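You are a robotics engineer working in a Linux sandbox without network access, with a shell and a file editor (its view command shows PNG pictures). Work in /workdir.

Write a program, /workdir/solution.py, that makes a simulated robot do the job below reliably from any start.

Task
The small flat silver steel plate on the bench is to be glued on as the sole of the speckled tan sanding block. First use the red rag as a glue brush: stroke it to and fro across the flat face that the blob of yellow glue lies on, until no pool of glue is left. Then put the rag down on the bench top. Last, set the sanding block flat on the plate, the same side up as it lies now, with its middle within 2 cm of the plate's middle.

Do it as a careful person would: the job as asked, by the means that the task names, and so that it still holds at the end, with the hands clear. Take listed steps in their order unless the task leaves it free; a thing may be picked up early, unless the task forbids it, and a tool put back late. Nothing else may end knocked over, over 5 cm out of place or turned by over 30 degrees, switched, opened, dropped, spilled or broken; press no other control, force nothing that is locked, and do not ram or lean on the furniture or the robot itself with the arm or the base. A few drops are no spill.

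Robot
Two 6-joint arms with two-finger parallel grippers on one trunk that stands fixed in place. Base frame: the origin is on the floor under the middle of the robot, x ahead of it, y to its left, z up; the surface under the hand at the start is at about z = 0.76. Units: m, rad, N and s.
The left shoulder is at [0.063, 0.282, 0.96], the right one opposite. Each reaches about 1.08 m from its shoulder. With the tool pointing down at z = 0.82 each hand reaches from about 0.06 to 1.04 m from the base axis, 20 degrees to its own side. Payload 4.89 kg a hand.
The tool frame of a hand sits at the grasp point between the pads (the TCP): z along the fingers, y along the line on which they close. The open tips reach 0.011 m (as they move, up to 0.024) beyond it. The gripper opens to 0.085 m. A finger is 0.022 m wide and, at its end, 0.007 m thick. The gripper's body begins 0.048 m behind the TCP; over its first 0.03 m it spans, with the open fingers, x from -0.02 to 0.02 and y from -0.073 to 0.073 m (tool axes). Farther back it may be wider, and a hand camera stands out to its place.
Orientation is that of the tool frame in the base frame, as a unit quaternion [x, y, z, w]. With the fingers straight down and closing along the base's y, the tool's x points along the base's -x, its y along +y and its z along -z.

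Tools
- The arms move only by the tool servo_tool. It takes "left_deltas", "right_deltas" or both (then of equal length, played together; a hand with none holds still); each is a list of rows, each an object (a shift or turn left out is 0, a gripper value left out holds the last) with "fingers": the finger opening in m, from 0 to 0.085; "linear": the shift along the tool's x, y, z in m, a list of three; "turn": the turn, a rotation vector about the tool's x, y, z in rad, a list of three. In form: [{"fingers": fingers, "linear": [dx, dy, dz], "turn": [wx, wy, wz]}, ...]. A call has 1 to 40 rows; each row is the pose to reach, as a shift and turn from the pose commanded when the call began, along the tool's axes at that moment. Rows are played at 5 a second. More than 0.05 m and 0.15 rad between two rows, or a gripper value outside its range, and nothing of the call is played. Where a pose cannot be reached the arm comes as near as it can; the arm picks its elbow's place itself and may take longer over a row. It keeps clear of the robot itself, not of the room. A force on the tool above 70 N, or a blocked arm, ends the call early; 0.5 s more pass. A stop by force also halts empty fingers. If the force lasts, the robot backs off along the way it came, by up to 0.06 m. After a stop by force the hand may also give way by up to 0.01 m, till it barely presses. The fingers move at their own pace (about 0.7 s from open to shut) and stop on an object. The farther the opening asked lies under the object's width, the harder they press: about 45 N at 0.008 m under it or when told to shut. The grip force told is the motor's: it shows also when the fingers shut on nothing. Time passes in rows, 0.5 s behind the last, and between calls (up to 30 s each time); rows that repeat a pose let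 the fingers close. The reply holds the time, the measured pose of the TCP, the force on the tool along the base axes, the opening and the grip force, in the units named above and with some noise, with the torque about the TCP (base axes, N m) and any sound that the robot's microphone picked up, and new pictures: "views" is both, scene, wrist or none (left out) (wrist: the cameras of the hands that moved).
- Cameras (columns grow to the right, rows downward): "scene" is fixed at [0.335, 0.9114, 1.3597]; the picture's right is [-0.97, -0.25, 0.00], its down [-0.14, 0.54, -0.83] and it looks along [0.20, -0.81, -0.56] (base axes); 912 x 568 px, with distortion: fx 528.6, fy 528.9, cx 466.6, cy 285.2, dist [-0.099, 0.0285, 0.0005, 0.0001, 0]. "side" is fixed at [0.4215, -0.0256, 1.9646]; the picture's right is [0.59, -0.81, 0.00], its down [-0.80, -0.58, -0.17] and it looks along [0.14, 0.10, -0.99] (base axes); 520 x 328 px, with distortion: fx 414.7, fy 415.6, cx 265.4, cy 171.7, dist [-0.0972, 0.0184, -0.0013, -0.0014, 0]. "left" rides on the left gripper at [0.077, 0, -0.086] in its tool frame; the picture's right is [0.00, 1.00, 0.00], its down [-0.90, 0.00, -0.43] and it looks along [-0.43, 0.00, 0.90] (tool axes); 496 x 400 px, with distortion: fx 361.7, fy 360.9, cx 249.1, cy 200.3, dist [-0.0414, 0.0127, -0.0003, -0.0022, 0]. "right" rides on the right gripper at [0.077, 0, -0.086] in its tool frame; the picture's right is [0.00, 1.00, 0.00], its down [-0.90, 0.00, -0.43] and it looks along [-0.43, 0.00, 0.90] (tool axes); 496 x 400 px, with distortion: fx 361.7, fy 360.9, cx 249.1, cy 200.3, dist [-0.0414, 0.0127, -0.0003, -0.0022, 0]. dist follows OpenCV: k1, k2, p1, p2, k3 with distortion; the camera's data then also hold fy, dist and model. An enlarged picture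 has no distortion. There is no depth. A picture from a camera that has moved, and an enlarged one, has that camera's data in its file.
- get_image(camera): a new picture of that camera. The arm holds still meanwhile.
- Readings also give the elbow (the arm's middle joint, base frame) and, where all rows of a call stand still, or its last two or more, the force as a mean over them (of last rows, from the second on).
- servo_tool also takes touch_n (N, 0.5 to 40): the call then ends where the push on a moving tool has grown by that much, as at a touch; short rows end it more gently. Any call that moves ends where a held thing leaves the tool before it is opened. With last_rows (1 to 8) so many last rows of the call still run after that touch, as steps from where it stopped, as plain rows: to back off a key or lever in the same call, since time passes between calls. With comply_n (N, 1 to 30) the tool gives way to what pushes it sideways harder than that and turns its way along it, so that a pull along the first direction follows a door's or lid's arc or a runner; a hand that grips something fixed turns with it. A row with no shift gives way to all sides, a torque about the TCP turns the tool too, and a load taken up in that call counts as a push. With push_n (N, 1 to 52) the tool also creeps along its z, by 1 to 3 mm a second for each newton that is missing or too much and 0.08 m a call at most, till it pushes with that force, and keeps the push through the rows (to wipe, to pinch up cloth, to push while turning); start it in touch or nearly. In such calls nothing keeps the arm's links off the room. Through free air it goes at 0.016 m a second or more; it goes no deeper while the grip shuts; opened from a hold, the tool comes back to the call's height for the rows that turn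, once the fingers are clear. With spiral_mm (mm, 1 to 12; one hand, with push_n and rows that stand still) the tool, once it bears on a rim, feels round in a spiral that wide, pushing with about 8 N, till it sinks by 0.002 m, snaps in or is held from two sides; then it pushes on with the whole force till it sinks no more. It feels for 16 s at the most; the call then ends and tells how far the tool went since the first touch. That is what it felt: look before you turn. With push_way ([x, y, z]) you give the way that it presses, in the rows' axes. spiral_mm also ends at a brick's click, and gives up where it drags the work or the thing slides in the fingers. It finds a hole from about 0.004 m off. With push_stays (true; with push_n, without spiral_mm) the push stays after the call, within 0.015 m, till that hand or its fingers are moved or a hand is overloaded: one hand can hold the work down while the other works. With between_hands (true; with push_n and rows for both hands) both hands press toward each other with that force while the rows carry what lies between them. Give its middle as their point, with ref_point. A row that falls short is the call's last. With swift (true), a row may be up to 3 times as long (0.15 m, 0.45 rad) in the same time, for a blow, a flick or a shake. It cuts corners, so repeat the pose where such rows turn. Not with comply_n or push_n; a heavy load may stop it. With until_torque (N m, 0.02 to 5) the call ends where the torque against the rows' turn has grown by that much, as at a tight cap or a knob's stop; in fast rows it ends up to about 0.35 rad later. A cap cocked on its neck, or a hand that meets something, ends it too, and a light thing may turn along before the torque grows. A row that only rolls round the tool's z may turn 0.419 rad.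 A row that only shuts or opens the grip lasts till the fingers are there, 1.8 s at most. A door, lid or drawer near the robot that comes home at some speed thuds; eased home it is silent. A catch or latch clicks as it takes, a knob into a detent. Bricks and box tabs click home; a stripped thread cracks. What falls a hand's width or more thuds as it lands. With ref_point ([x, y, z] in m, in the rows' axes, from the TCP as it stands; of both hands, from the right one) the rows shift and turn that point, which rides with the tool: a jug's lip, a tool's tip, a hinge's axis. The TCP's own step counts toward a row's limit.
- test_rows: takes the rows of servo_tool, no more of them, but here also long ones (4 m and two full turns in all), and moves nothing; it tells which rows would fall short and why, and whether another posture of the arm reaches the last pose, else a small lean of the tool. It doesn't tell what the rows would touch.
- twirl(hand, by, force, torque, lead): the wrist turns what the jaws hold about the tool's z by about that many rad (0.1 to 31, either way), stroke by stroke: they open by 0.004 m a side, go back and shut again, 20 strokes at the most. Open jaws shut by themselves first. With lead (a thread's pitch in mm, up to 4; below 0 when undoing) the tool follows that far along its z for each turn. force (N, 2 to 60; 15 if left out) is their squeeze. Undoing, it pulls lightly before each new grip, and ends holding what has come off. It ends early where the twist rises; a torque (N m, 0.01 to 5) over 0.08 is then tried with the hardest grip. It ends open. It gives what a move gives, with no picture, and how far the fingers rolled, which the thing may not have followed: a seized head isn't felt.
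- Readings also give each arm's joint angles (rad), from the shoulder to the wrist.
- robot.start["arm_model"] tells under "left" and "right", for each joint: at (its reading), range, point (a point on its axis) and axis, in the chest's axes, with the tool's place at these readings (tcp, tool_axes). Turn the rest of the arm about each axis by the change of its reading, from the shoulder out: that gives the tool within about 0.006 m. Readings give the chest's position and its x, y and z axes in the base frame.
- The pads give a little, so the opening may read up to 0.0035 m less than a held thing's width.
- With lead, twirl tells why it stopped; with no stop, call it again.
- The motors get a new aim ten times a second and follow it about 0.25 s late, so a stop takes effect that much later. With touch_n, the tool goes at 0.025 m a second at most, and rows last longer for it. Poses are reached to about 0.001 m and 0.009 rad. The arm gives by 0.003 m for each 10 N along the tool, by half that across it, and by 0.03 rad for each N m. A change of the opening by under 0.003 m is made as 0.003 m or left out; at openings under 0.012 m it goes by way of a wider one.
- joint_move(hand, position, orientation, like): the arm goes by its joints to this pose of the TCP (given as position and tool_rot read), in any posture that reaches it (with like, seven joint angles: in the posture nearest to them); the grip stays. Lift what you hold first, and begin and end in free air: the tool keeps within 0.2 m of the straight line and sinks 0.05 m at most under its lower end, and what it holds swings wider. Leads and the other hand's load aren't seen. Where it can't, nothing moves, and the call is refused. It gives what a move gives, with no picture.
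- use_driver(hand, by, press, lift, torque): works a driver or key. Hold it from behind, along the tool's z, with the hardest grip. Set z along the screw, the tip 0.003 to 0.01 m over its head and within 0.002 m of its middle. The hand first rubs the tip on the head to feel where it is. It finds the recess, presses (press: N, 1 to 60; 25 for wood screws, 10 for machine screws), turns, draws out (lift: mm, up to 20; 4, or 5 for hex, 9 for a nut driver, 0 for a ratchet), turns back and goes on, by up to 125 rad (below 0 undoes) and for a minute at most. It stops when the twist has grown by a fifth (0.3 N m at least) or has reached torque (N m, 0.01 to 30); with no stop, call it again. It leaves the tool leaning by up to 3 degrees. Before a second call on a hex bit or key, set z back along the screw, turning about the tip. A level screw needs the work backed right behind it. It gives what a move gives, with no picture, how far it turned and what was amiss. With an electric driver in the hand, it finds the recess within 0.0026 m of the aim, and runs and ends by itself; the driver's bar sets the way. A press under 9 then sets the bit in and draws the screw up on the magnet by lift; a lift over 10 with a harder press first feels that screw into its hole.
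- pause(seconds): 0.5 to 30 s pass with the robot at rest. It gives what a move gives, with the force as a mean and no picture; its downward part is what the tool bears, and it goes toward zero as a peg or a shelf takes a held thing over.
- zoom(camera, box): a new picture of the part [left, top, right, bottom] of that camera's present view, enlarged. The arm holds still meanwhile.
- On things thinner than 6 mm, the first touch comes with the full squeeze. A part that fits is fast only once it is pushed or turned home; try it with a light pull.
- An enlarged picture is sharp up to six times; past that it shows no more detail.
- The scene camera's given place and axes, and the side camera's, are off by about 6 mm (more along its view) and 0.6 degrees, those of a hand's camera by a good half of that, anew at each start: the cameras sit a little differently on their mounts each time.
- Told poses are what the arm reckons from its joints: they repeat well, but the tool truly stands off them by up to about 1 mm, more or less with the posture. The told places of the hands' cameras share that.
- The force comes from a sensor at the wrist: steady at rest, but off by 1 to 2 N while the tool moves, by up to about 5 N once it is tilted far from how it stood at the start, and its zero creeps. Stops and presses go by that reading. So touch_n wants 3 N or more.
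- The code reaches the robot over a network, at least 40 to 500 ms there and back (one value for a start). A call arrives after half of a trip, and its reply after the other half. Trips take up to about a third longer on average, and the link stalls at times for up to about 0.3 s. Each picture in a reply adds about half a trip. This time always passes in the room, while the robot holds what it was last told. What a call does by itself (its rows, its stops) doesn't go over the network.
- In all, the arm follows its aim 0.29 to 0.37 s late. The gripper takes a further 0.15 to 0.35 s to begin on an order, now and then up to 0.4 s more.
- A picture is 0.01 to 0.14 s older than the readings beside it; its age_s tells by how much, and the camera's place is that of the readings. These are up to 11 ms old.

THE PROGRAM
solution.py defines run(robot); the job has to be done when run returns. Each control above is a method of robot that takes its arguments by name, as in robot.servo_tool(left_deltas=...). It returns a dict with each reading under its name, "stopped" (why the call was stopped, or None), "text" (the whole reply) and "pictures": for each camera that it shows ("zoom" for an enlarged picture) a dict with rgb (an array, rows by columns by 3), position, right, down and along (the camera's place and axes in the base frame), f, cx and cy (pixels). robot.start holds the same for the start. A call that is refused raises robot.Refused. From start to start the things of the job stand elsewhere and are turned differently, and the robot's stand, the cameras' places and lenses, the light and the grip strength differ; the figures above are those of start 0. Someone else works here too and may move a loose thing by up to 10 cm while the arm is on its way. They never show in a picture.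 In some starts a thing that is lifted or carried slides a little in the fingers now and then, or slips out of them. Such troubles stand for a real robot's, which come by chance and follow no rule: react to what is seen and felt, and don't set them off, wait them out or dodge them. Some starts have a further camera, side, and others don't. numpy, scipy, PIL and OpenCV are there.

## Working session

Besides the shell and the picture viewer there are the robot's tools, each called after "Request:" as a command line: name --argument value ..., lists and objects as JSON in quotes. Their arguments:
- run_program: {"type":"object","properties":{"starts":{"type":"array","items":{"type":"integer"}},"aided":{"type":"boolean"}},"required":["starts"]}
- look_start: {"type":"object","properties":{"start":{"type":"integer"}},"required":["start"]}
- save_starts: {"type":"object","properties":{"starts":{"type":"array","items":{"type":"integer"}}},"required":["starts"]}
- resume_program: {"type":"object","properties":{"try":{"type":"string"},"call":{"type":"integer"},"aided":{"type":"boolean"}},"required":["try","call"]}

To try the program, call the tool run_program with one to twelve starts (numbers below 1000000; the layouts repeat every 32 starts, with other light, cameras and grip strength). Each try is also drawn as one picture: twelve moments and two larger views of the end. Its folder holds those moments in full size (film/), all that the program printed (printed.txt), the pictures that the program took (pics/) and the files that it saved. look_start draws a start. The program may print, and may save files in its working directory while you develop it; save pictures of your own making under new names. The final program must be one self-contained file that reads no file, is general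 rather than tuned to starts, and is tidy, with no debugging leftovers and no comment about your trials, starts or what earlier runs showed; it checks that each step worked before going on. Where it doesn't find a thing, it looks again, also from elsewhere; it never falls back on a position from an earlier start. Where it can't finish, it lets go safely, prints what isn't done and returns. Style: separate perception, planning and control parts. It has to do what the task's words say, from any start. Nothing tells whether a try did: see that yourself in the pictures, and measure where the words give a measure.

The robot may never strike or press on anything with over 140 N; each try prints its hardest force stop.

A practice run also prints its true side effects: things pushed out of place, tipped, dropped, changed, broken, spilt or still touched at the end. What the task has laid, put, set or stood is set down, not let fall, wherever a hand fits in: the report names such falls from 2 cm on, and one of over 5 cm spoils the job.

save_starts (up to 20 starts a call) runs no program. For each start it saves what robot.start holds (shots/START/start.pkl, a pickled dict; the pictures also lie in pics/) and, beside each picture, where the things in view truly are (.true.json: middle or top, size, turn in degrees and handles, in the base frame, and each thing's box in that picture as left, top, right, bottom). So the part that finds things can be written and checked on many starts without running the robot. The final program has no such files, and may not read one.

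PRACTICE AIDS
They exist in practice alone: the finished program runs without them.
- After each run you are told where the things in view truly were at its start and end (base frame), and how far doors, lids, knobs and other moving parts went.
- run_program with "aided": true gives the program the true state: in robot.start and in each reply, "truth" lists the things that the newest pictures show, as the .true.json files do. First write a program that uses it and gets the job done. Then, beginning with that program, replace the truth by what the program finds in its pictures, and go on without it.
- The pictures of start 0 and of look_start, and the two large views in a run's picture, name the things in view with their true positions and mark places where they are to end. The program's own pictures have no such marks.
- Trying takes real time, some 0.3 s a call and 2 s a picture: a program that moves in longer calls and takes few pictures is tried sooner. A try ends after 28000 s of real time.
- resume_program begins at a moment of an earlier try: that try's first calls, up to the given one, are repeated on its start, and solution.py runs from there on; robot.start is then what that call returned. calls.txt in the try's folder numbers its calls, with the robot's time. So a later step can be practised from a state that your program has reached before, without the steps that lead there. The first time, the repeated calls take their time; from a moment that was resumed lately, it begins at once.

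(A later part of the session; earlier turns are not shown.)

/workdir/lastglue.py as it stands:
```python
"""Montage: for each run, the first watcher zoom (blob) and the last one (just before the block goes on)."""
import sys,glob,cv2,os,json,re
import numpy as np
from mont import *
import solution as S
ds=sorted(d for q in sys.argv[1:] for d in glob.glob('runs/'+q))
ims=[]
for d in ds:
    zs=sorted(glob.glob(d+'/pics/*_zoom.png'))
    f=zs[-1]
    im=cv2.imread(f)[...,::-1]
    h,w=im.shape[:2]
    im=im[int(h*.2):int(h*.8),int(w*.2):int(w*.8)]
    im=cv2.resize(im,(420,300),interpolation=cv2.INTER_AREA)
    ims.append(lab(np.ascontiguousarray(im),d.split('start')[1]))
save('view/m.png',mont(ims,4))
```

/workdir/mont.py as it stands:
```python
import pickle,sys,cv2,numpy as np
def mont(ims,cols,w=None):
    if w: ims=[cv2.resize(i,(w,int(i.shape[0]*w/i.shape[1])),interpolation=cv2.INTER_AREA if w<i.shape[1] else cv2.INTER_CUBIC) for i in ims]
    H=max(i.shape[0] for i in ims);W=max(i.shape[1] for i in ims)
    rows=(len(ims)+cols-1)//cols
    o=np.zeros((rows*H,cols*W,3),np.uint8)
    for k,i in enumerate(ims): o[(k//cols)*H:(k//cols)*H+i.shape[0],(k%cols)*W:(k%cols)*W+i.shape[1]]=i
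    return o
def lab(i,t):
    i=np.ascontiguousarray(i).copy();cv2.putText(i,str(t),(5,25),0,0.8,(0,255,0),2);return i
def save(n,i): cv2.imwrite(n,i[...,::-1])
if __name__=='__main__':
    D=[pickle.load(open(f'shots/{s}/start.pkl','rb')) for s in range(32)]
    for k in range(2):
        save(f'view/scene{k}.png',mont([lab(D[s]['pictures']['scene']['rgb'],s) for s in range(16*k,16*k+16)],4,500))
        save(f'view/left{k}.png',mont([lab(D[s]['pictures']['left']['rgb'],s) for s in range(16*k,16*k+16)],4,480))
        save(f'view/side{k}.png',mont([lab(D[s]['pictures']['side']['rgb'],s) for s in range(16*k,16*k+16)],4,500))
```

View /workdir/view/m.png

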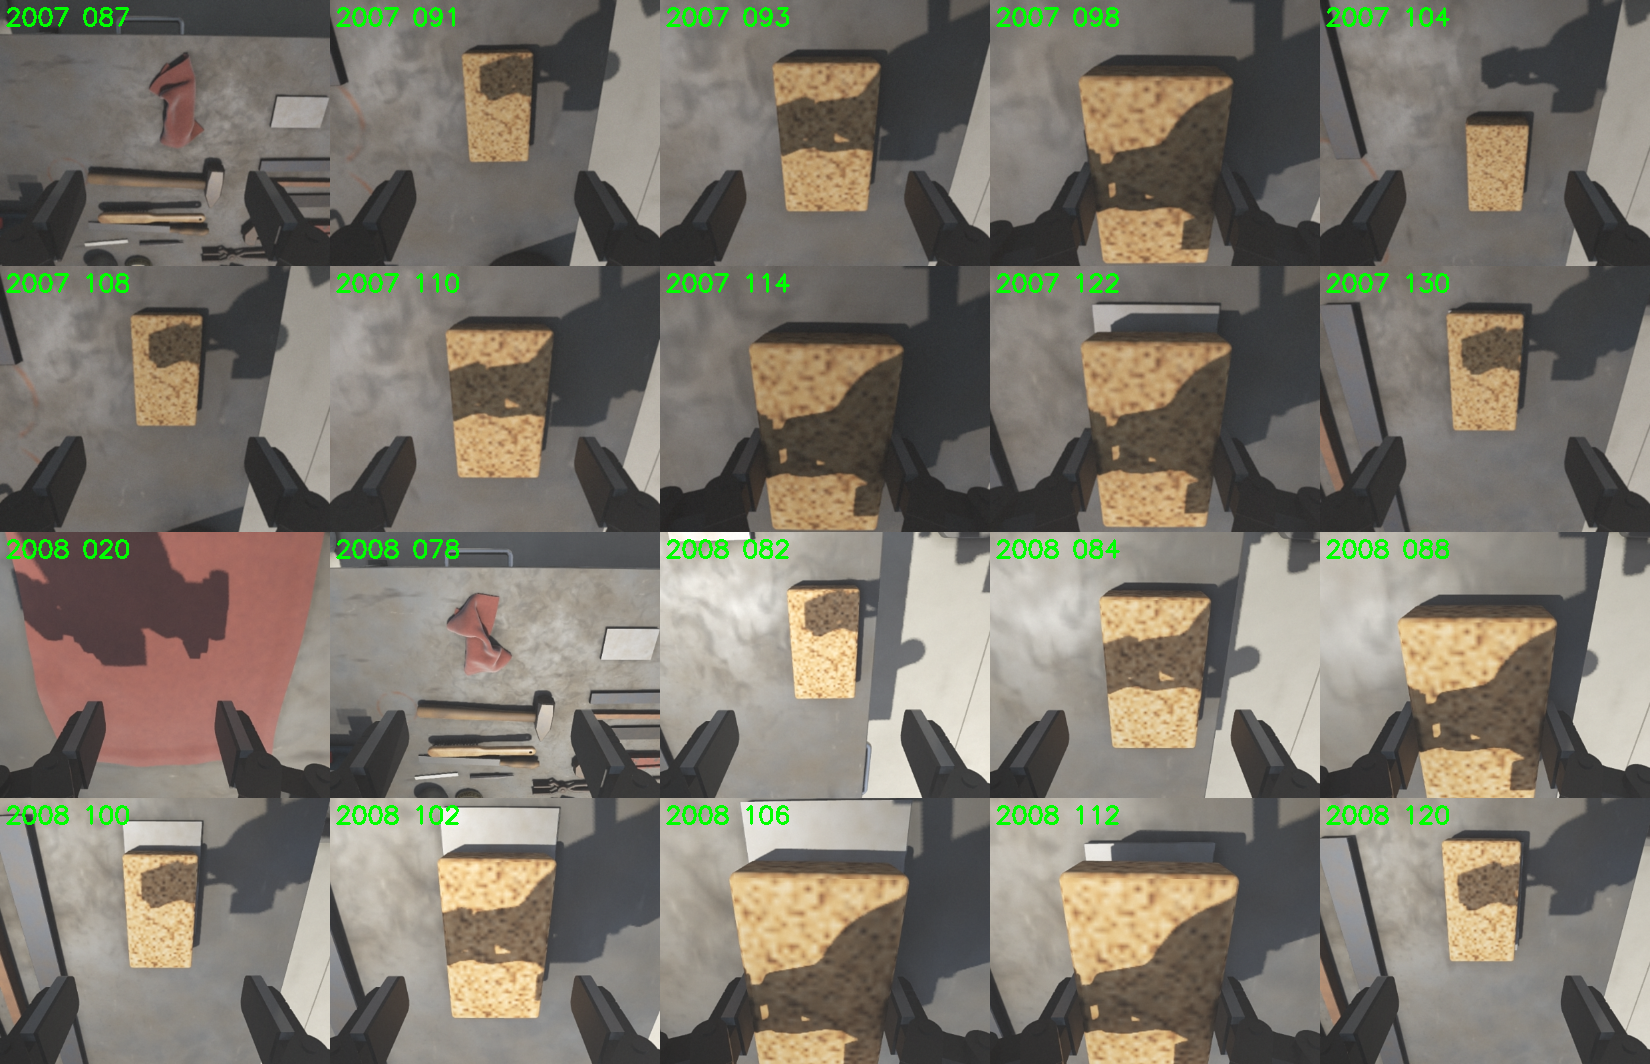

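View /workdir/runs/013_start2008/film.png

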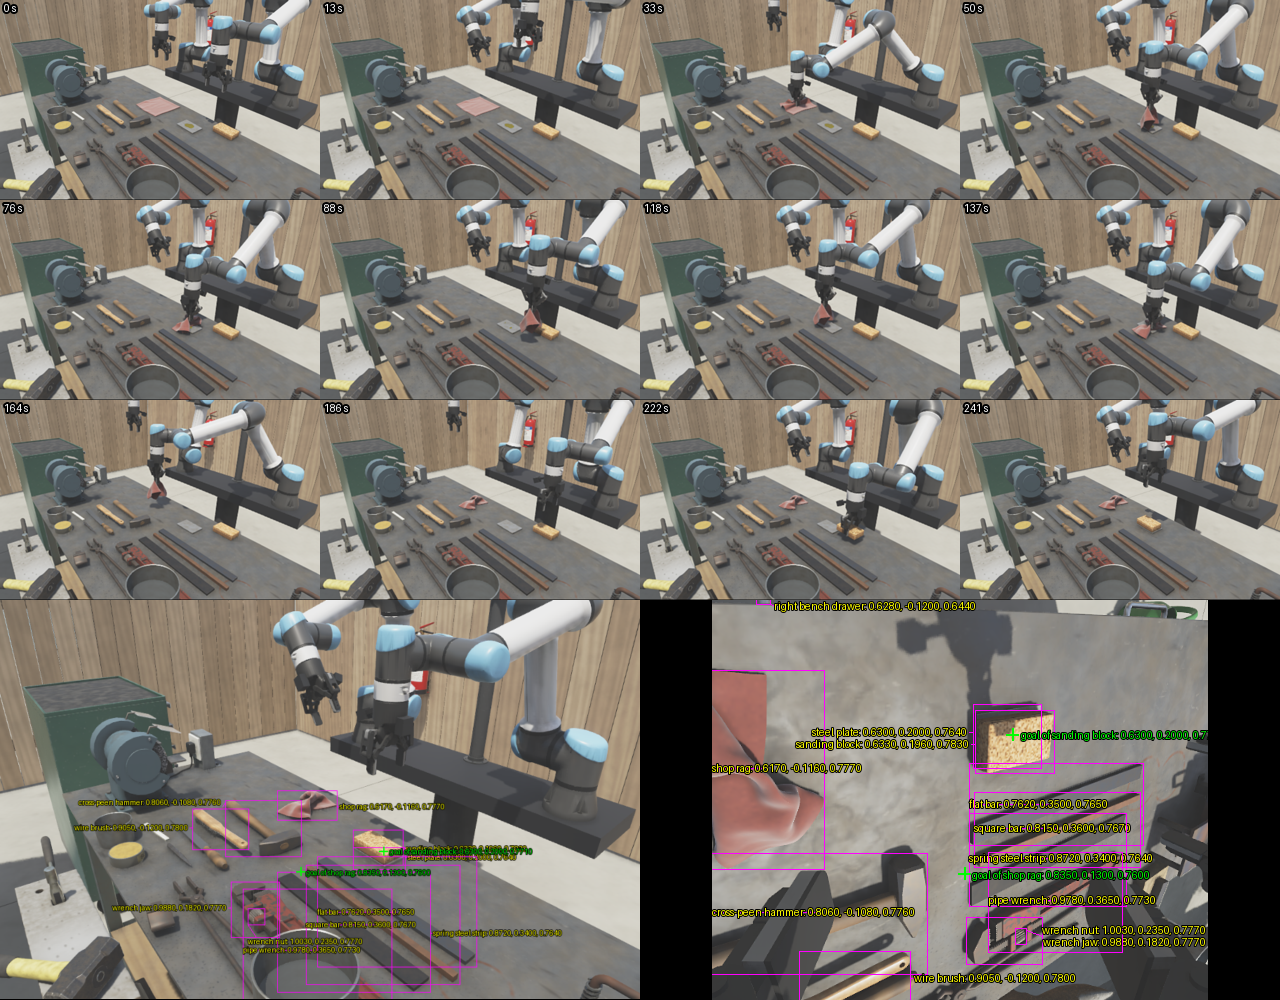

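```bash
cd /workdir && for s in 2001 2004; do ls runs/013_start$s/pics/*.png | xargs -n1 basename | tr '\n' ' '; echo; done; python3 - <<'E'
import glob,cv2,os
from mont import *
ims=[]
for s in (2004,):
    fs=sorted(glob.glob(f'runs/013_start{s}/pics/*.png'))[4:]
    for f in fs:
        ims.append(lab(cv2.resize(cv2.imread(f),(280,226))[...,::-1].copy(),f'{s} '+os.path.basename(f)[:-4]))
save('view/m.png',mont(ims,6))
E
```

```text
000_left.png 000_right.png 000_scene.png 000_side.png 002_left.png 005_right.png 008_left.png 011_right.png 012_zoom.png 017_left.png 020_left.png 028_right.png 030_zoom.png 045_zoom.png 059_zoom.png 070_left.png 074_left.png 076_left.png 081_left.png 086_right.png 087_zoom.png 089_left.png 097_left.png 
000_left.png 000_right.png 000_scene.png 000_side.png 002_left.png 005_right.png 008_left.png 011_right.png 012_zoom.png 017_left.png 020_left.png 028_right.png 029_zoom.png 044_zoom.png 057_zoom.png 068_left.png 072_left.png 075_left.png 077_left.png 082_left.png 086_right.png 087_zoom.png 090_left.png 098_left.png 
```

View /workdir/view/m.png

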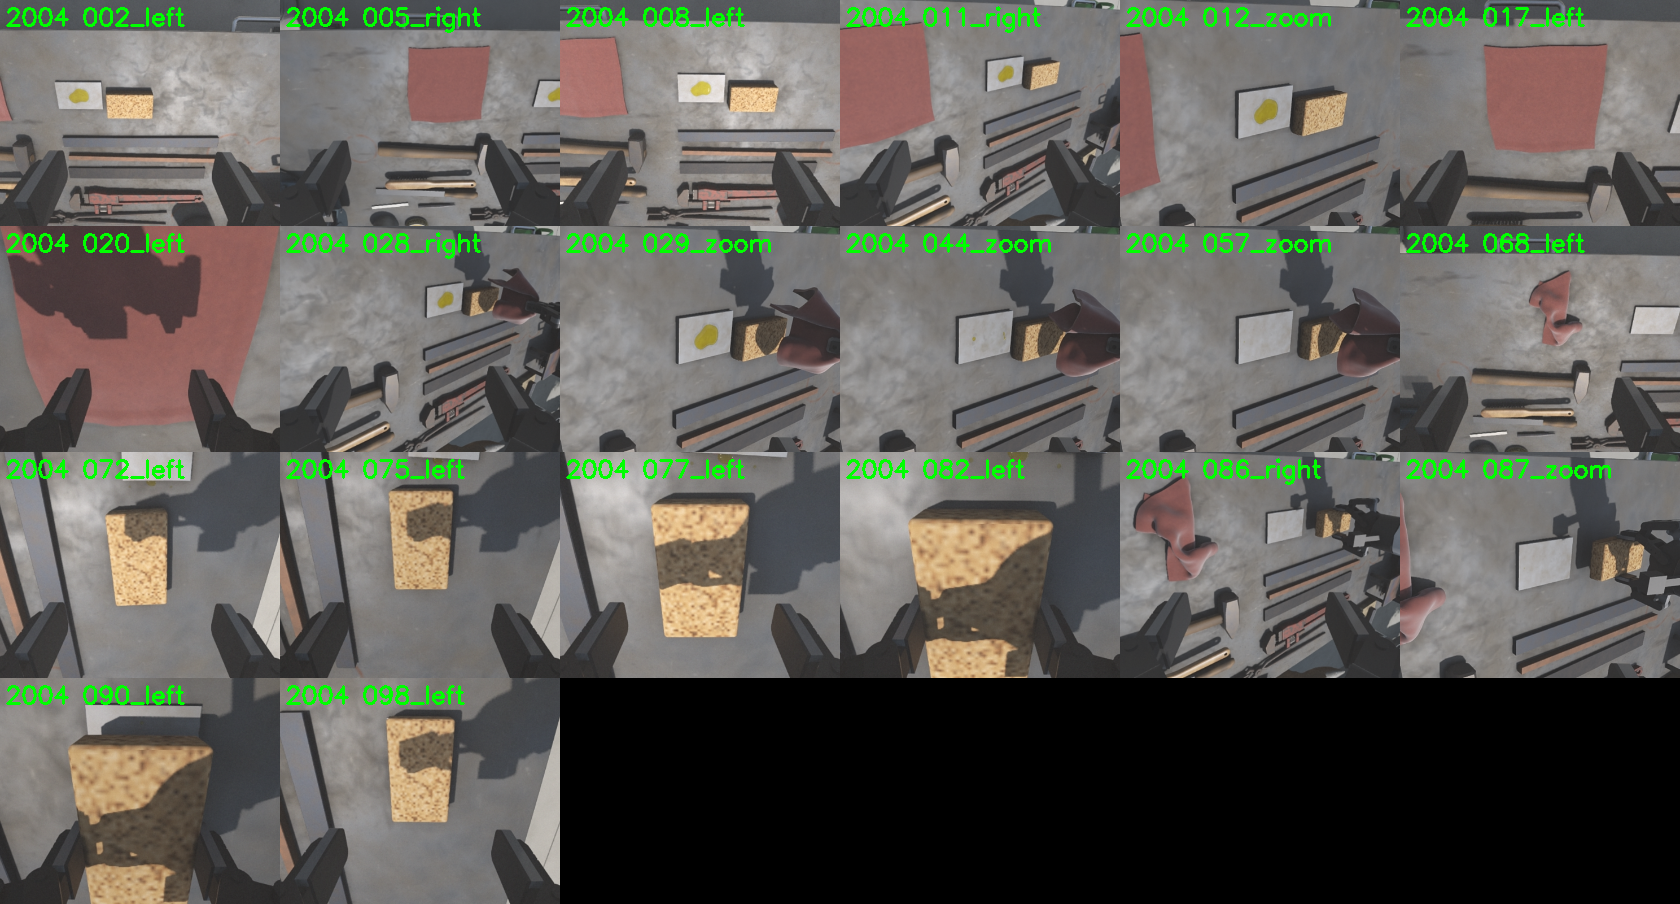

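Request:
run_program --starts '[2012,2013,2014,2015,2016,2017,2018,2019,2020,2021]'

```text
start 2012: the program ran to its end; ended at 227 s after 81 calls; force stops 0; side effects: none; picture: runs/014_start2012/film.png
truly, at the start (base frame, m): shop rag middle [0.613, -0.032, 0.763], its own corners [[0.515, 0.061, 0.763], [0.519, -0.125, 0.763], [0.705, -0.122, 0.765], [0.701, 0.063, 0.763]], 100% lying open; steel bench top top [0.835, 0.18, 0.76], turned -90.0 degrees; sanding block middle [0.659, 0.533, 0.775], turned -90.0 degrees; steel plate middle [0.63, 0.25, 0.764], turned -90.0 degrees; wire brush middle [0.905, -0.07, 0.78], turned -88.0 degrees; cross-peen hammer middle [0.806, -0.058, 0.776], turned -93.0 degrees; flat bar middle [0.762, 0.4, 0.765], turned -89.0 degrees; square bar middle [0.815, 0.41, 0.767], turned -91.0 degrees; hand file middle [0.965, -0.078, 0.769], turned -91.0 degrees; spring steel strip middle [0.872, 0.39, 0.764], turned -90.0 degrees
truly, at the end (base frame, m): shop rag middle [0.614, -0.005, 0.777], its own corners [[0.534, 0.046, 0.763], [0.54, -0.046, 0.763], [0.693, -0.004, 0.763], [0.687, 0.008, 0.763]], 34% lying open; steel bench top top [0.835, 0.18, 0.76], turned -90.0 degrees; sanding block middle [0.635, 0.248, 0.783], turned -90.0 degrees; steel plate middle [0.63, 0.25, 0.764], turned -90.0 degrees; flat bar middle [0.762, 0.4, 0.765], turned -89.0 degrees; square bar middle [0.815, 0.41, 0.767], turned -91.0 degrees; cross-peen hammer middle [0.806, -0.058, 0.776], turned -93.0 degrees; spring steel strip middle [0.872, 0.39, 0.764], turned -90.0 degrees; wrench jaw middle [0.988, 0.232, 0.777], slid to -0.0 (shut -0.012, open 0.03); pipe wrench middle [0.978, 0.415, 0.773], turned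 -90.0 degrees; wire brush middle [0.905, -0.07, 0.78], turned -88.0 degrees; wrench nut middle [1.003, 0.285, 0.777], turned to -0.0 degrees (shut -1080.0, open 2700.0)
truly, parts that move: right bench drawer slides from 0 (shut) to 330 (open) mm: 0 at the start, 0 to 0 on the way, 0 at the end; wrench nut turns from -1080 (shut) to 2700 (open) degrees: -0 at the start, -0 to -0 on the way, -0 at the end; wrench jaw slides from -12 (shut) to 30 (open) mm: -0 at the start, -0 to -0 on the way, -0 at the end; left bench drawer slides from 0 (shut) to 330 (open) mm: 0 at the start, 0 to 0 on the way, 0 at the end; box jaw tongs rein turns from -7 (shut) to 28 (open) degrees: -0.1 at the start, -0.1 to -0.1 on the way, -0.1 at the end
Done: the glue is spread, the rag is down and the block lies on the plate.

start 2013: the program ran to its end; ended at 242 s after 81 calls; force stops 0; side effects: none; picture: runs/014_start2013/film.png
truly, at the start (base frame, m): shop rag middle [0.663, -0.082, 0.763], its own corners [[0.565, 0.011, 0.763], [0.569, -0.175, 0.763], [0.755, -0.172, 0.765], [0.751, 0.013, 0.763]], 100% lying open; steel bench top top [0.885, 0.13, 0.76], turned -90.0 degrees; sanding block middle [0.567, 0.313, 0.775], turned -90.0 degrees; steel plate middle [0.694, 0.194, 0.764], turned -66.0 degrees; right bench drawer middle [0.678, -0.12, 0.644], slid to 0.0 (shut 0.0, open 0.33); flat bar middle [0.812, 0.35, 0.765], turned -89.0 degrees; cross-peen hammer middle [0.856, -0.108, 0.776], turned -93.0 degrees; square bar middle [0.865, 0.36, 0.767], turned -91.0 degrees; wire brush middle [0.955, -0.12, 0.78], turned -88.0 degrees; spring steel strip middle [0.922, 0.34, 0.764], turned -90.0 degrees
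truly, at the end (base frame, m): shop rag middle [0.666, -0.048, 0.776], its own corners [[0.561, -0.031, 0.763], [0.623, -0.077, 0.763], [0.722, -0.103, 0.766], [0.738, -0.046, 0.764]], 40% lying open; steel bench top top [0.885, 0.13, 0.76], turned -90.0 degrees; sanding block middle [0.693, 0.191, 0.783], turned -66.0 degrees; steel plate middle [0.694, 0.194, 0.764], turned -66.0 degrees; flat bar middle [0.812, 0.35, 0.765], turned -89.0 degrees; cross-peen hammer middle [0.856, -0.108, 0.776], turned -93.0 degrees; square bar middle [0.865, 0.36, 0.767], turned -91.0 degrees; spring steel strip middle [0.922, 0.34, 0.764], turned -90.0 degrees; wrench jaw middle [1.038, 0.182, 0.777], slid to -0.0 (shut -0.012, open 0.03); pipe wrench middle [1.028, 0.365, 0.773], turned -90.0 degrees; wire brush middle [0.955, -0.12, 0.78], turned -88.0 degrees; wrench nut middle [1.053, 0.235, 0.777], turned to -0.0 degrees (shut -1080.0, open 2700.0)
truly, parts that move: right bench drawer slides from 0 (shut) to 330 (open) mm: 0 at the start, 0 to 0 on the way, 0 at the end; wrench nut turns from -1080 (shut) to 2700 (open) degrees: -0 at the start, -0 to -0 on the way, -0 at the end; wrench jaw slides from -12 (shut) to 30 (open) mm: -0 at the start, -0 to -0 on the way, -0 at the end; left bench drawer slides from 0 (shut) to 330 (open) mm: 0 at the start, 0 to 0 on the way, 0 at the end; box jaw tongs rein turns from -7 (shut) to 28 (open) degrees: -0.1 at the start, -0.1 to -0.1 on the way, -0.1 at the end
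Done: the glue is spread, the rag is down and the block lies on the plate.

start 2014: the program ran to its end; ended at 227 s after 81 calls; force stops 0; side effects: none; picture: runs/014_start2014/film.png
truly, at the start (base frame, m): shop rag middle [0.563, -0.132, 0.763], its own corners [[0.465, -0.039, 0.763], [0.469, -0.225, 0.763], [0.655, -0.222, 0.765], [0.651, -0.037, 0.763]], 100% lying open; steel bench top top [0.785, 0.08, 0.76], turned -90.0 degrees; sanding block middle [0.607, 0.326, 0.775], turned -90.0 degrees; steel plate middle [0.566, 0.152, 0.764], turned -41.0 degrees; wire brush middle [0.855, -0.17, 0.78], turned -88.0 degrees; cross-peen hammer middle [0.756, -0.158, 0.776], turned -93.0 degrees; hand file middle [0.915, -0.178, 0.769], turned -91.0 degrees; right bench drawer middle [0.578, -0.17, 0.644], slid to 0.0 (shut 0.0, open 0.33); flat bar middle [0.712, 0.3, 0.765], turned -89.0 degrees; soapstone stick middle [0.98, -0.3, 0.762], turned -82.0 degrees; square bar middle [0.765, 0.31, 0.767], turned -91.0 degrees; center punch middle [0.978, -0.143, 0.766], turned 3.0 degrees; grinding wheel middle [0.95, -0.55, 0.91], turned to 0.0 degrees (shut 0.0, open 360.0); spring steel strip middle [0.822, 0.29, 0.764], turned -90.0 degrees; small offcut middle [1.058, -0.32, 0.771], turned -90.0 degrees
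truly, at the end (base frame, m): shop rag middle [0.569, -0.133, 0.776], its own corners [[0.527, -0.143, 0.763], [0.514, -0.185, 0.763], [0.652, -0.126, 0.763], [0.635, -0.093, 0.765]], 40% lying open; steel bench top top [0.785, 0.08, 0.76], turned -90.0 degrees; sanding block middle [0.566, 0.151, 0.783], turned 140.0 degrees; steel plate middle [0.566, 0.152, 0.764], turned -41.0 degrees; flat bar middle [0.712, 0.3, 0.765], turned -89.0 degrees; square bar middle [0.765, 0.31, 0.767], turned -91.0 degrees; cross-peen hammer middle [0.756, -0.158, 0.776], turned -93.0 degrees; spring steel strip middle [0.822, 0.29, 0.764], turned -90.0 degrees; right bench drawer middle [0.578, -0.17, 0.644], slid to 0.0 (shut 0.0, open 0.33); wrench jaw middle [0.938, 0.132, 0.777], slid to -0.0 (shut -0.012, open 0.03); pipe wrench middle [0.928, 0.315, 0.773], turned -90.0 degrees; wire brush middle [0.855, -0.17, 0.78], turned -88.0 degrees; wrench nut middle [0.953, 0.185, 0.777], turned to -0.0 degrees (shut -1080.0, open 2700.0)
truly, parts that move: right bench drawer slides from 0 (shut) to 330 (open) mm: 0 at the start, 0 to 0 on the way, 0 at the end; grinding wheel turns from 0 (shut) to 360 (open) degrees: 0 at the start, 0 to 0 on the way, 0 at the end; left bench drawer slides from 0 (shut) to 330 (open) mm: 0 at the start, 0 to 0 on the way, 0 at the end; wrench nut turns from -1080 (shut) to 2700 (open) degrees: -0 at the start, -0 to -0 on the way, -0 at the end; wrench jaw slides from -12 (shut) to 30 (open) mm: -0 at the start, -0 to -0 on the way, -0 at the end; box jaw tongs rein turns from -7 (shut) to 28 (open) degrees: -0.1 at the start, -0.1 to -0.1 on the way, -0.1 at the end
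Done: the glue is spread, the rag is down and the block lies on the plate.

start 2015: the program ran to its end; ended at 256 s after 81 calls; force stops 0; side effects: none; picture: runs/014_start2015/film.png
truly, at the start (base frame, m): shop rag middle [0.663, -0.082, 0.763], its own corners [[0.565, 0.011, 0.763], [0.569, -0.175, 0.763], [0.755, -0.172, 0.765], [0.751, 0.013, 0.763]], 100% lying open; steel bench top top [0.885, 0.13, 0.76], turned -90.0 degrees; sanding block middle [0.578, 0.512, 0.775], turned -90.0 degrees; steel plate middle [0.68, 0.2, 0.764], turned -90.0 degrees; flat bar middle [0.812, 0.35, 0.765], turned -89.0 degrees; square bar middle [0.865, 0.36, 0.767], turned -91.0 degrees; spring steel strip middle [0.922, 0.34, 0.764], turned -90.0 degrees; right bench drawer middle [0.678, -0.12, 0.644], slid to 0.0 (shut 0.0, open 0.33); cross-peen hammer middle [0.856, -0.108, 0.776], turned -93.0 degrees; left bench drawer middle [0.678, 0.66, 0.644], slid to 0.0 (shut 0.0, open 0.33); oil quench can middle [0.605, 0.875, 0.93], turned -80.0 degrees; steel lid middle [0.605, 0.875, 1.113], turned -90.0 degrees
truly, at the end (base frame, m): shop rag middle [0.662, -0.116, 0.777], its own corners [[0.597, -0.087, 0.762], [0.601, -0.163, 0.763], [0.752, -0.137, 0.763], [0.69, -0.094, 0.764]], 38% lying open; steel bench top top [0.885, 0.13, 0.76], turned -90.0 degrees; sanding block middle [0.682, 0.197, 0.783], turned -89.0 degrees; steel plate middle [0.68, 0.2, 0.764], turned -90.0 degrees; flat bar middle [0.812, 0.35, 0.765], turned -89.0 degrees; square bar middle [0.865, 0.36, 0.767], turned -91.0 degrees; cross-peen hammer middle [0.856, -0.108, 0.776], turned -93.0 degrees; spring steel strip middle [0.922, 0.34, 0.764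], turned -90.0 degrees; wrench jaw middle [1.038, 0.182, 0.777], slid to -0.0 (shut -0.012, open 0.03); pipe wrench middle [1.028, 0.365, 0.773], turned -90.0 degrees; wire brush middle [0.955, -0.12, 0.78], turned -88.0 degrees; wrench nut middle [1.053, 0.235, 0.777], turned to -0.0 degrees (shut -1080.0, open 2700.0)
truly, parts that move: right bench drawer slides from 0 (shut) to 330 (open) mm: 0 at the start, 0 to 0 on the way, 0 at the end; left bench drawer slides from 0 (shut) to 330 (open) mm: 0 at the start, 0 to 0 on the way, 0 at the end; wrench nut turns from -1080 (shut) to 2700 (open) degrees: -0 at the start, -0 to -0 on the way, -0 at the end; wrench jaw slides from -12 (shut) to 30 (open) mm: -0 at the start, -0 to -0 on the way, -0 at the end; box jaw tongs rein turns from -7 (shut) to 28 (open) degrees: -0.1 at the start, -0.1 to -0.1 on the way, -0.1 at the end
Done: the glue is spread, the rag is down and the block lies on the plate.

start 2016: the program ran to its end; ended at 258 s after 88 calls; force stops 0; side effects: none; picture: runs/014_start2016/film.png
truly, at the start (base frame, m): shop rag middle [0.613, -0.132, 0.763], its own corners [[0.515, -0.039, 0.763], [0.519, -0.225, 0.763], [0.705, -0.222, 0.765], [0.701, -0.037, 0.763]], 100% lying open; steel bench top top [0.835, 0.08, 0.76], turned -90.0 degrees; sanding block middle [0.556, 0.467, 0.775], turned -90.0 degrees; steel plate middle [0.63, 0.15, 0.764], turned -90.0 degrees; flat bar middle [0.762, 0.3, 0.765], turned -89.0 degrees; square bar middle [0.815, 0.31, 0.767], turned -91.0 degrees; spring steel strip middle [0.872, 0.29, 0.764], turned -90.0 degrees; cross-peen hammer middle [0.806, -0.158, 0.776], turned -93.0 degrees; wire brush middle [0.905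, -0.17, 0.78], turned -88.0 degrees; safety goggles middle [0.62, -0.25, 0.652], turned -90.0 degrees; right bench drawer middle [0.628, -0.17, 0.644], slid to 0.0 (shut 0.0, open 0.33); pipe wrench middle [0.978, 0.315, 0.773], turned -90.0 degrees; hand file middle [0.965, -0.178, 0.769], turned -91.0 degrees; wrench nut middle [1.003, 0.185, 0.777], turned to -0.0 degrees (shut -1080.0, open 2700.0); wrench jaw middle [0.988, 0.132, 0.777], slid to -0.0 (shut -0.012, open 0.03)
truly, at the end (base frame, m): shop rag middle [0.609, -0.11, 0.775], its own corners [[0.508, -0.098, 0.763], [0.53, -0.127, 0.763], [0.661, -0.131, 0.763], [0.683, -0.047, 0.763]], 40% lying open; steel bench top top [0.835, 0.08, 0.76], turned -90.0 degrees; sanding block middle [0.629, 0.148, 0.783], turned -90.0 degrees; steel plate middle [0.63, 0.15, 0.764], turned -90.0 degrees; flat bar middle [0.762, 0.3, 0.765], turned -89.0 degrees; cross-peen hammer middle [0.806, -0.158, 0.776], turned -93.0 degrees; square bar middle [0.815, 0.31, 0.767], turned -91.0 degrees; spring steel strip middle [0.872, 0.29, 0.764], turned -90.0 degrees; right bench drawer middle [0.628, -0.17, 0.644], slid to 0.0 (shut 0.0, open 0.33); safety goggles middle [0.62, -0.25, 0.652], turned -90.0 degrees; wrench jaw middle [0.988, 0.132, 0.777], slid to -0.0 (shut -0.012, open 0.03); pipe wrench middle [0.978, 0.315, 0.773], turned -90.0 degrees; wire brush middle [0.905, -0.17, 0.78], turned -88.0 degrees; wrench nut middle [1.003, 0.185, 0.777], turned to -0.0 degrees (shut -1080.0, open 2700.0)
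truly, parts that move: right bench drawer slides from 0 (shut) to 330 (open) mm: 0 at the start, 0 to 0 on the way, 0 at the end; wrench nut turns from -1080 (shut) to 2700 (open) degrees: -0 at the start, -0 to -0 on the way, -0 at the end; wrench jaw slides from -12 (shut) to 30 (open) mm: -0 at the start, -0 to -0 on the way, -0 at the end; left bench drawer slides from 0 (shut) to 330 (open) mm: 0 at the start, 0 to 0 on the way, 0 at the end
Done: the glue is spread, the rag is down and the block lies on the plate.

start 2017: the program ran to its end; ended at 233 s after 81 calls; force stops 0; side effects: none; picture: runs/014_start2017/film.png
truly, at the start (base frame, m): shop rag middle [0.563, -0.032, 0.763], its own corners [[0.465, 0.061, 0.763], [0.469, -0.125, 0.763], [0.655, -0.122, 0.765], [0.651, 0.063, 0.763]], 100% lying open; steel bench top top [0.785, 0.18, 0.76], turned -90.0 degrees; sanding block middle [0.497, 0.613, 0.775], turned -90.0 degrees; steel plate middle [0.58, 0.25, 0.764], turned -90.0 degrees; wire brush middle [0.855, -0.07, 0.78], turned -88.0 degrees; cross-peen hammer middle [0.756, -0.058, 0.776], turned -93.0 degrees; flat bar middle [0.712, 0.4, 0.765], turned -89.0 degrees; square bar middle [0.765, 0.41, 0.767], turned -91.0 degrees; right bench drawer middle [0.578, -0.07, 0.644], slid to 0.0 (shut 0.0, open 0.33); hand file middle [0.915, -0.078, 0.769], turned -91.0 degrees; spring steel strip middle [0.822, 0.39, 0.764], turned -90.0 degrees; center punch middle [0.978, -0.043, 0.766], turned 3.0 degrees; left bench drawer middle [0.578, 0.71, 0.644], slid to 0.0 (shut 0.0, open 0.33); soapstone stick middle [0.98, -0.2, 0.762], turned -82.0 degrees; steel lid middle [0.505, 0.925, 1.113], turned -90.0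 degrees; oil quench can middle [0.505, 0.925, 0.93], turned -80.0 degrees
truly, at the end (base frame, m): shop rag middle [0.565, -0.014, 0.774], its own corners [[0.491, -0.019, 0.763], [0.493, -0.07, 0.763], [0.647, 0.006, 0.763], [0.621, 0.072, 0.764]], 46% lying open; steel bench top top [0.785, 0.18, 0.76], turned -90.0 degrees; sanding block middle [0.579, 0.249, 0.783], turned -90.0 degrees; steel plate middle [0.58, 0.25, 0.764], turned -90.0 degrees; flat bar middle [0.712, 0.4, 0.765], turned -89.0 degrees; square bar middle [0.765, 0.41, 0.767], turned -91.0 degrees; cross-peen hammer middle [0.756, -0.058, 0.776], turned -93.0 degrees; spring steel strip middle [0.822, 0.39, 0.764], turned -90.0 degrees; right bench drawer middle [0.578, -0.07, 0.644], slid to 0.0 (shut 0.0, open 0.33); wrench jaw middle [0.938, 0.232, 0.777], slid to -0.0 (shut -0.012, open 0.03); pipe wrench middle [0.928, 0.415, 0.773], turned -90.0 degrees; wire brush middle [0.855, -0.07, 0.78], turned -88.0 degrees; wrench nut middle [0.953, 0.285, 0.777], turned to -0.0 degrees (shut -1080.0, open 2700.0)
truly, parts that move: right bench drawer slides from 0 (shut) to 330 (open) mm: 0 at the start, 0 to 0 on the way, 0 at the end; left bench drawer slides from 0 (shut) to 330 (open) mm: 0 at the start, 0 to 0 on the way, 0 at the end; wrench nut turns from -1080 (shut) to 2700 (open) degrees: -0 at the start, -0 to -0 on the way, -0 at the end; wrench jaw slides from -12 (shut) to 30 (open) mm: -0 at the start, -0 to -0 on the way, -0 at the end; igniter button slides from 0 (shut) to 8 (open) mm: -0 at the start, -0 to -0 on the way, -0 at the end
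Done: the glue is spread, the rag is down and the block lies on the plate.

start 2018: the program ran to its end; ended at 225 s after 81 calls; force stops 0; side effects: none; picture: runs/014_start2018/film.png
truly, at the start (base frame, m): shop rag middle [0.613, -0.032, 0.763], its own corners [[0.515, 0.061, 0.763], [0.519, -0.125, 0.763], [0.705, -0.122, 0.765], [0.701, 0.063, 0.763]], 100% lying open; steel bench top top [0.835, 0.18, 0.76], turned -90.0 degrees; sanding block middle [0.585, 0.594, 0.775], turned -90.0 degrees; steel plate middle [0.63, 0.25, 0.764], turned -90.0 degrees; flat bar middle [0.762, 0.4, 0.765], turned -89.0 degrees; square bar middle [0.815, 0.41, 0.767], turned -91.0 degrees; spring steel strip middle [0.872, 0.39, 0.764], turned -90.0 degrees; cross-peen hammer middle [0.806, -0.058, 0.776], turned -93.0 degrees; right bench drawer middle [0.628, -0.07, 0.644], slid to 0.0 (shut 0.0, open 0.33); pipe wrench middle [0.978, 0.415, 0.773], turned -90.0 degrees
truly, at the end (base frame, m): shop rag middle [0.614, -0.003, 0.777], its own corners [[0.517, -0.002, 0.768], [0.583, -0.059, 0.763], [0.697, -0.025, 0.763], [0.635, 0.018, 0.762]], 41% lying open; steel bench top top [0.835, 0.18, 0.76], turned -90.0 degrees; sanding block middle [0.632, 0.249, 0.783], turned -89.0 degrees; steel plate middle [0.63, 0.25, 0.764], turned -90.0 degrees; flat bar middle [0.762, 0.4, 0.765], turned -89.0 degrees; square bar middle [0.815, 0.41, 0.767], turned -91.0 degrees; cross-peen hammer middle [0.806, -0.058, 0.776], turned -93.0 degrees; spring steel strip middle [0.872, 0.39, 0.764], turned -90.0 degrees; wrench jaw middle [0.988, 0.232, 0.777], slid to -0.0 (shut -0.012, open 0.03); pipe wrench middle [0.978, 0.415, 0.773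], turned -90.0 degrees; wire brush middle [0.905, -0.07, 0.78], turned -88.0 degrees; wrench nut middle [1.003, 0.285, 0.777], turned to -0.0 degrees (shut -1080.0, open 2700.0)
truly, parts that move: right bench drawer slides from 0 (shut) to 330 (open) mm: 0 at the start, 0 to 0 on the way, 0 at the end; wrench nut turns from -1080 (shut) to 2700 (open) degrees: -0 at the start, -0 to -0 on the way, -0 at the end; wrench jaw slides from -12 (shut) to 30 (open) mm: -0 at the start, -0 to -0 on the way, -0 at the end; left bench drawer slides from 0 (shut) to 330 (open) mm: 0 at the start, 0 to 0 on the way, 0 at the end; box jaw tongs rein turns from -7 (shut) to 28 (open) degrees: -0.1 at the start, -0.1 to -0.1 on the way, -0.1 at the end
Done: the glue is spread, the rag is down and the block lies on the plate.

start 2019: the program ran to its end; ended at 246 s after 81 calls; force stops 0; side effects: none; picture: runs/014_start2019/film.png
truly, at the start (base frame, m): shop rag middle [0.563, -0.082, 0.763], its own corners [[0.465, 0.011, 0.763], [0.469, -0.175, 0.763], [0.655, -0.172, 0.765], [0.651, 0.013, 0.763]], 100% lying open; steel bench top top [0.785, 0.13, 0.76], turned -90.0 degrees; sanding block middle [0.47, 0.445, 0.775], turned -90.0 degrees; steel plate middle [0.598, 0.192, 0.764], turned -140.0 degrees; flat bar middle [0.712, 0.35, 0.765], turned -89.0 degrees; square bar middle [0.765, 0.36, 0.767], turned -91.0 degrees; spring steel strip middle [0.822, 0.34, 0.764], turned -90.0 degrees; cross-peen hammer middle [0.756, -0.108, 0.776], turned -93.0 degrees; wire brush middle [0.855, -0.12, 0.78], turned -88.0 degrees; pipe wrench middle [0.928, 0.365, 0.773], turned -90.0 degrees
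truly, at the end (base frame, m): shop rag middle [0.563, -0.106, 0.778], its own corners [[0.498, -0.078, 0.763], [0.52, -0.152, 0.763], [0.647, -0.123, 0.764], [0.629, -0.067, 0.763]], 35% lying open; steel bench top top [0.785, 0.13, 0.76], turned -90.0 degrees; sanding block middle [0.595, 0.196, 0.783], turned -140.0 degrees; steel plate middle [0.598, 0.192, 0.764], turned -140.0 degrees; flat bar middle [0.712, 0.35, 0.765], turned -89.0 degrees; square bar middle [0.765, 0.36, 0.767], turned -91.0 degrees; cross-peen hammer middle [0.756, -0.108, 0.776], turned -93.0 degrees; spring steel strip middle [0.822, 0.34, 0.764], turned -90.0 degrees; wrench jaw middle [0.938, 0.182, 0.777], slid to -0.0 (shut -0.012, open 0.03); pipe wrench middle [0.928, 0.365, 0.773], turned -90.0 degrees; wire brush middle [0.855, -0.12, 0.78], turned -88.0 degrees; wrench nut middle [0.953, 0.235, 0.777], turned to -0.0 degrees (shut -1080.0, open 2700.0)
truly, parts that move: right bench drawer slides from 0 (shut) to 330 (open) mm: 0 at the start, 0 to 0 on the way, 0 at the end; wrench nut turns from -1080 (shut) to 2700 (open) degrees: -0 at the start, -0 to -0 on the way, -0 at the end; wrench jaw slides from -12 (shut) to 30 (open) mm: -0 at the start, -0 to -0 on the way, -0 at the end; left bench drawer slides from 0 (shut) to 330 (open) mm: 0 at the start, 0 to 0 on the way, 0 at the end; box jaw tongs rein turns from -7 (shut) to 28 (open) degrees: -0.1 at the start, -0.1 to -0.1 on the way, -0.1 at the end
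Done: the glue is spread, the rag is down and the block lies on the plate.

start 2020: the program ran to its end; ended at 206 s after 74 calls; force stops 0; side effects: none; picture: runs/014_start2020/film.png
truly, at the start (base frame, m): shop rag middle [0.563, -0.082, 0.763], its own corners [[0.465, 0.011, 0.763], [0.469, -0.175, 0.763], [0.655, -0.172, 0.765], [0.651, 0.013, 0.763]], 100% lying open; steel bench top top [0.785, 0.13, 0.76], turned -90.0 degrees; sanding block middle [0.473, 0.305, 0.775], turned -90.0 degrees; steel plate middle [0.593, 0.185, 0.764], turned -17.0 degrees; cross-peen hammer middle [0.756, -0.108, 0.776], turned -93.0 degrees; flat bar middle [0.712, 0.35, 0.765], turned -89.0 degrees; wire brush middle [0.855, -0.12, 0.78], turned -88.0 degrees; square bar middle [0.765, 0.36, 0.767], turned -91.0 degrees; spring steel strip middle [0.822, 0.34, 0.764], turned -90.0 degrees; right bench drawer middle [0.578, -0.12, 0.644], slid to 0.0 (shut 0.0, open 0.33); safety goggles middle [0.57, -0.2, 0.652], turned -90.0 degrees; hand file middle [0.915, -0.128, 0.769], turned -91.0 degrees; tape measure middle [0.53, 0.02, 0.652], turned -90.0 degrees; pipe wrench middle [0.928, 0.365, 0.773], turned -90.0 degrees; center punch middle [0.978, -0.093, 0.766], turned 3.0 degrees
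truly, at the end (base frame, m): shop rag middle [0.562, -0.068, 0.776], its own corners [[0.455, -0.064, 0.766], [0.5, -0.097, 0.762], [0.585, -0.129, 0.764], [0.635, -0.074, 0.763]], 39% lying open; steel bench top top [0.785, 0.13, 0.76], turned -90.0 degrees; sanding block middle [0.591, 0.18, 0.783], turned 162.0 degrees; steel plate middle [0.593, 0.185, 0.764], turned -17.0 degrees; flat bar middle [0.712, 0.35, 0.765], turned -89.0 degrees; cross-peen hammer middle [0.756, -0.108, 0.776], turned -93.0 degrees; square bar middle [0.765, 0.36, 0.767], turned -91.0 degrees; spring steel strip middle [0.822, 0.34, 0.764], turned -90.0 degrees; tape measure middle [0.53, 0.02, 0.652], turned -90.0 degrees; right bench drawer middle [0.578, -0.12, 0.644], slid to 0.0 (shut 0.0, open 0.33); wrench jaw middle [0.938, 0.182, 0.777], slid to -0.0 (shut -0.012, open 0.03); safety goggles middle [0.57, -0.2, 0.652], turned -90.0 degrees; wire brush middle [0.855, -0.12, 0.78], turned -88.0 degrees; pipe wrench middle [0.928, 0.365, 0.773], turned -90.0 degrees; wrench nut middle [0.953, 0.235, 0.777], turned to -0.0 degrees (shut -1080.0, open 2700.0)
truly, parts that move: right bench drawer slides from 0 (shut) to 330 (open) mm: 0 at the start, 0 to 0 on the way, 0 at the end; wrench nut turns from -1080 (shut) to 2700 (open) degrees: -0 at the start, -0 to -0 on the way, -0 at the end; wrench jaw slides from -12 (shut) to 30 (open) mm: -0 at the start, -0 to -0 on the way, -0 at the end; left bench drawer slides from 0 (shut) to 330 (open) mm: 0 at the start, 0 to 0 on the way, 0 at the end
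Done: the glue is spread, the rag is down and the block lies on the plate.

start 2021: the program ran to its end; ended at 215 s after 91 calls; force stops 0; side effects: none; picture: runs/014_start2021/film.png
truly, at the start (base frame, m): shop rag middle [0.563, -0.082, 0.763], its own corners [[0.465, 0.011, 0.763], [0.469, -0.175, 0.763], [0.655, -0.172, 0.765], [0.651, 0.013, 0.763]], 100% lying open; steel bench top top [0.785, 0.13, 0.76], turned -90.0 degrees; sanding block middle [0.535, 0.501, 0.775], turned -90.0 degrees; steel plate middle [0.593, 0.207, 0.764], turned 175.0 degrees; flat bar middle [0.712, 0.35, 0.765], turned -89.0 degrees; cross-peen hammer middle [0.756, -0.108, 0.776], turned -93.0 degrees; square bar middle [0.765, 0.36, 0.767], turned -91.0 degrees; wire brush middle [0.855, -0.12, 0.78], turned -88.0 degrees; spring steel strip middle [0.822, 0.34, 0.764], turned -90.0 degrees; steel lid middle [0.505, 0.875, 1.113], turned -90.0 degrees; hand file middle [0.915, -0.128, 0.769], turned -91.0 degrees; oil quench can middle [0.505, 0.875, 0.93], turned -80.0 degrees
truly, at the end (base frame, m): shop rag middle [0.574, -0.05, 0.777], its own corners [[0.471, -0.056, 0.763], [0.553, -0.069, 0.763], [0.622, -0.11, 0.765], [0.596, -0.037, 0.763]], 40% lying open; steel bench top top [0.785, 0.13, 0.76], turned -90.0 degrees; sanding block middle [0.592, 0.21, 0.783], turned 174.0 degrees; steel plate middle [0.593, 0.207, 0.764], turned 175.0 degrees; flat bar middle [0.712, 0.35, 0.765], turned -89.0 degrees; square bar middle [0.765, 0.36, 0.767], turned -91.0 degrees; cross-peen hammer middle [0.756, -0.108, 0.776], turned -93.0 degrees; spring steel strip middle [0.822, 0.34, 0.764], turned -90.0 degrees; pipe wrench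 middle [0.928, 0.365, 0.773], turned -90.0 degrees; wrench jaw middle [0.938, 0.182, 0.777], slid to -0.0 (shut -0.012, open 0.03); wire brush middle [0.855, -0.12, 0.78], turned -88.0 degrees; wrench nut middle [0.953, 0.235, 0.777], turned to -0.0 degrees (shut -1080.0, open 2700.0)
truly, parts that move: right bench drawer slides from 0 (shut) to 330 (open) mm: 0 at the start, 0 to 0 on the way, 0 at the end; left bench drawer slides from 0 (shut) to 330 (open) mm: 0 at the start, 0 to 0 on the way, 0 at the end; wrench nut turns from -1080 (shut) to 2700 (open) degrees: -0 at the start, -0 to -0 on the way, -0 at the end; wrench jaw slides from -12 (shut) to 30 (open) mm: -0 at the start, -0 to -0 on the way, -0 at the end; box jaw tongs rein turns from -7 (shut) to 28 (open) degrees: -0.1 at the start, -0.1 to -0.1 on the way, -0.1 at the end
Trying again: the left hand lost what it held.
Done: the glue is spread, the rag is down and the block lies on the plate.
```

```bash
cd /workdir && python3 lastglue.py '014*' && cp view/m.png view/m1.png && python3 - <<'E'
import glob,cv2,os
from mont import *
ims=[]
for s in (2021,):
    fs=sorted(glob.glob(f'runs/014_start{s}/pics/*.png'))[-18:]
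    for f in fs:
        ims.append(lab(cv2.resize(cv2.imread(f),(280,226))[...,::-1].copy(),f'{s} '+os.path.basename(f)[:-4]))
save('view/m.png',mont(ims,6))
E
```

```text
(no output)
```

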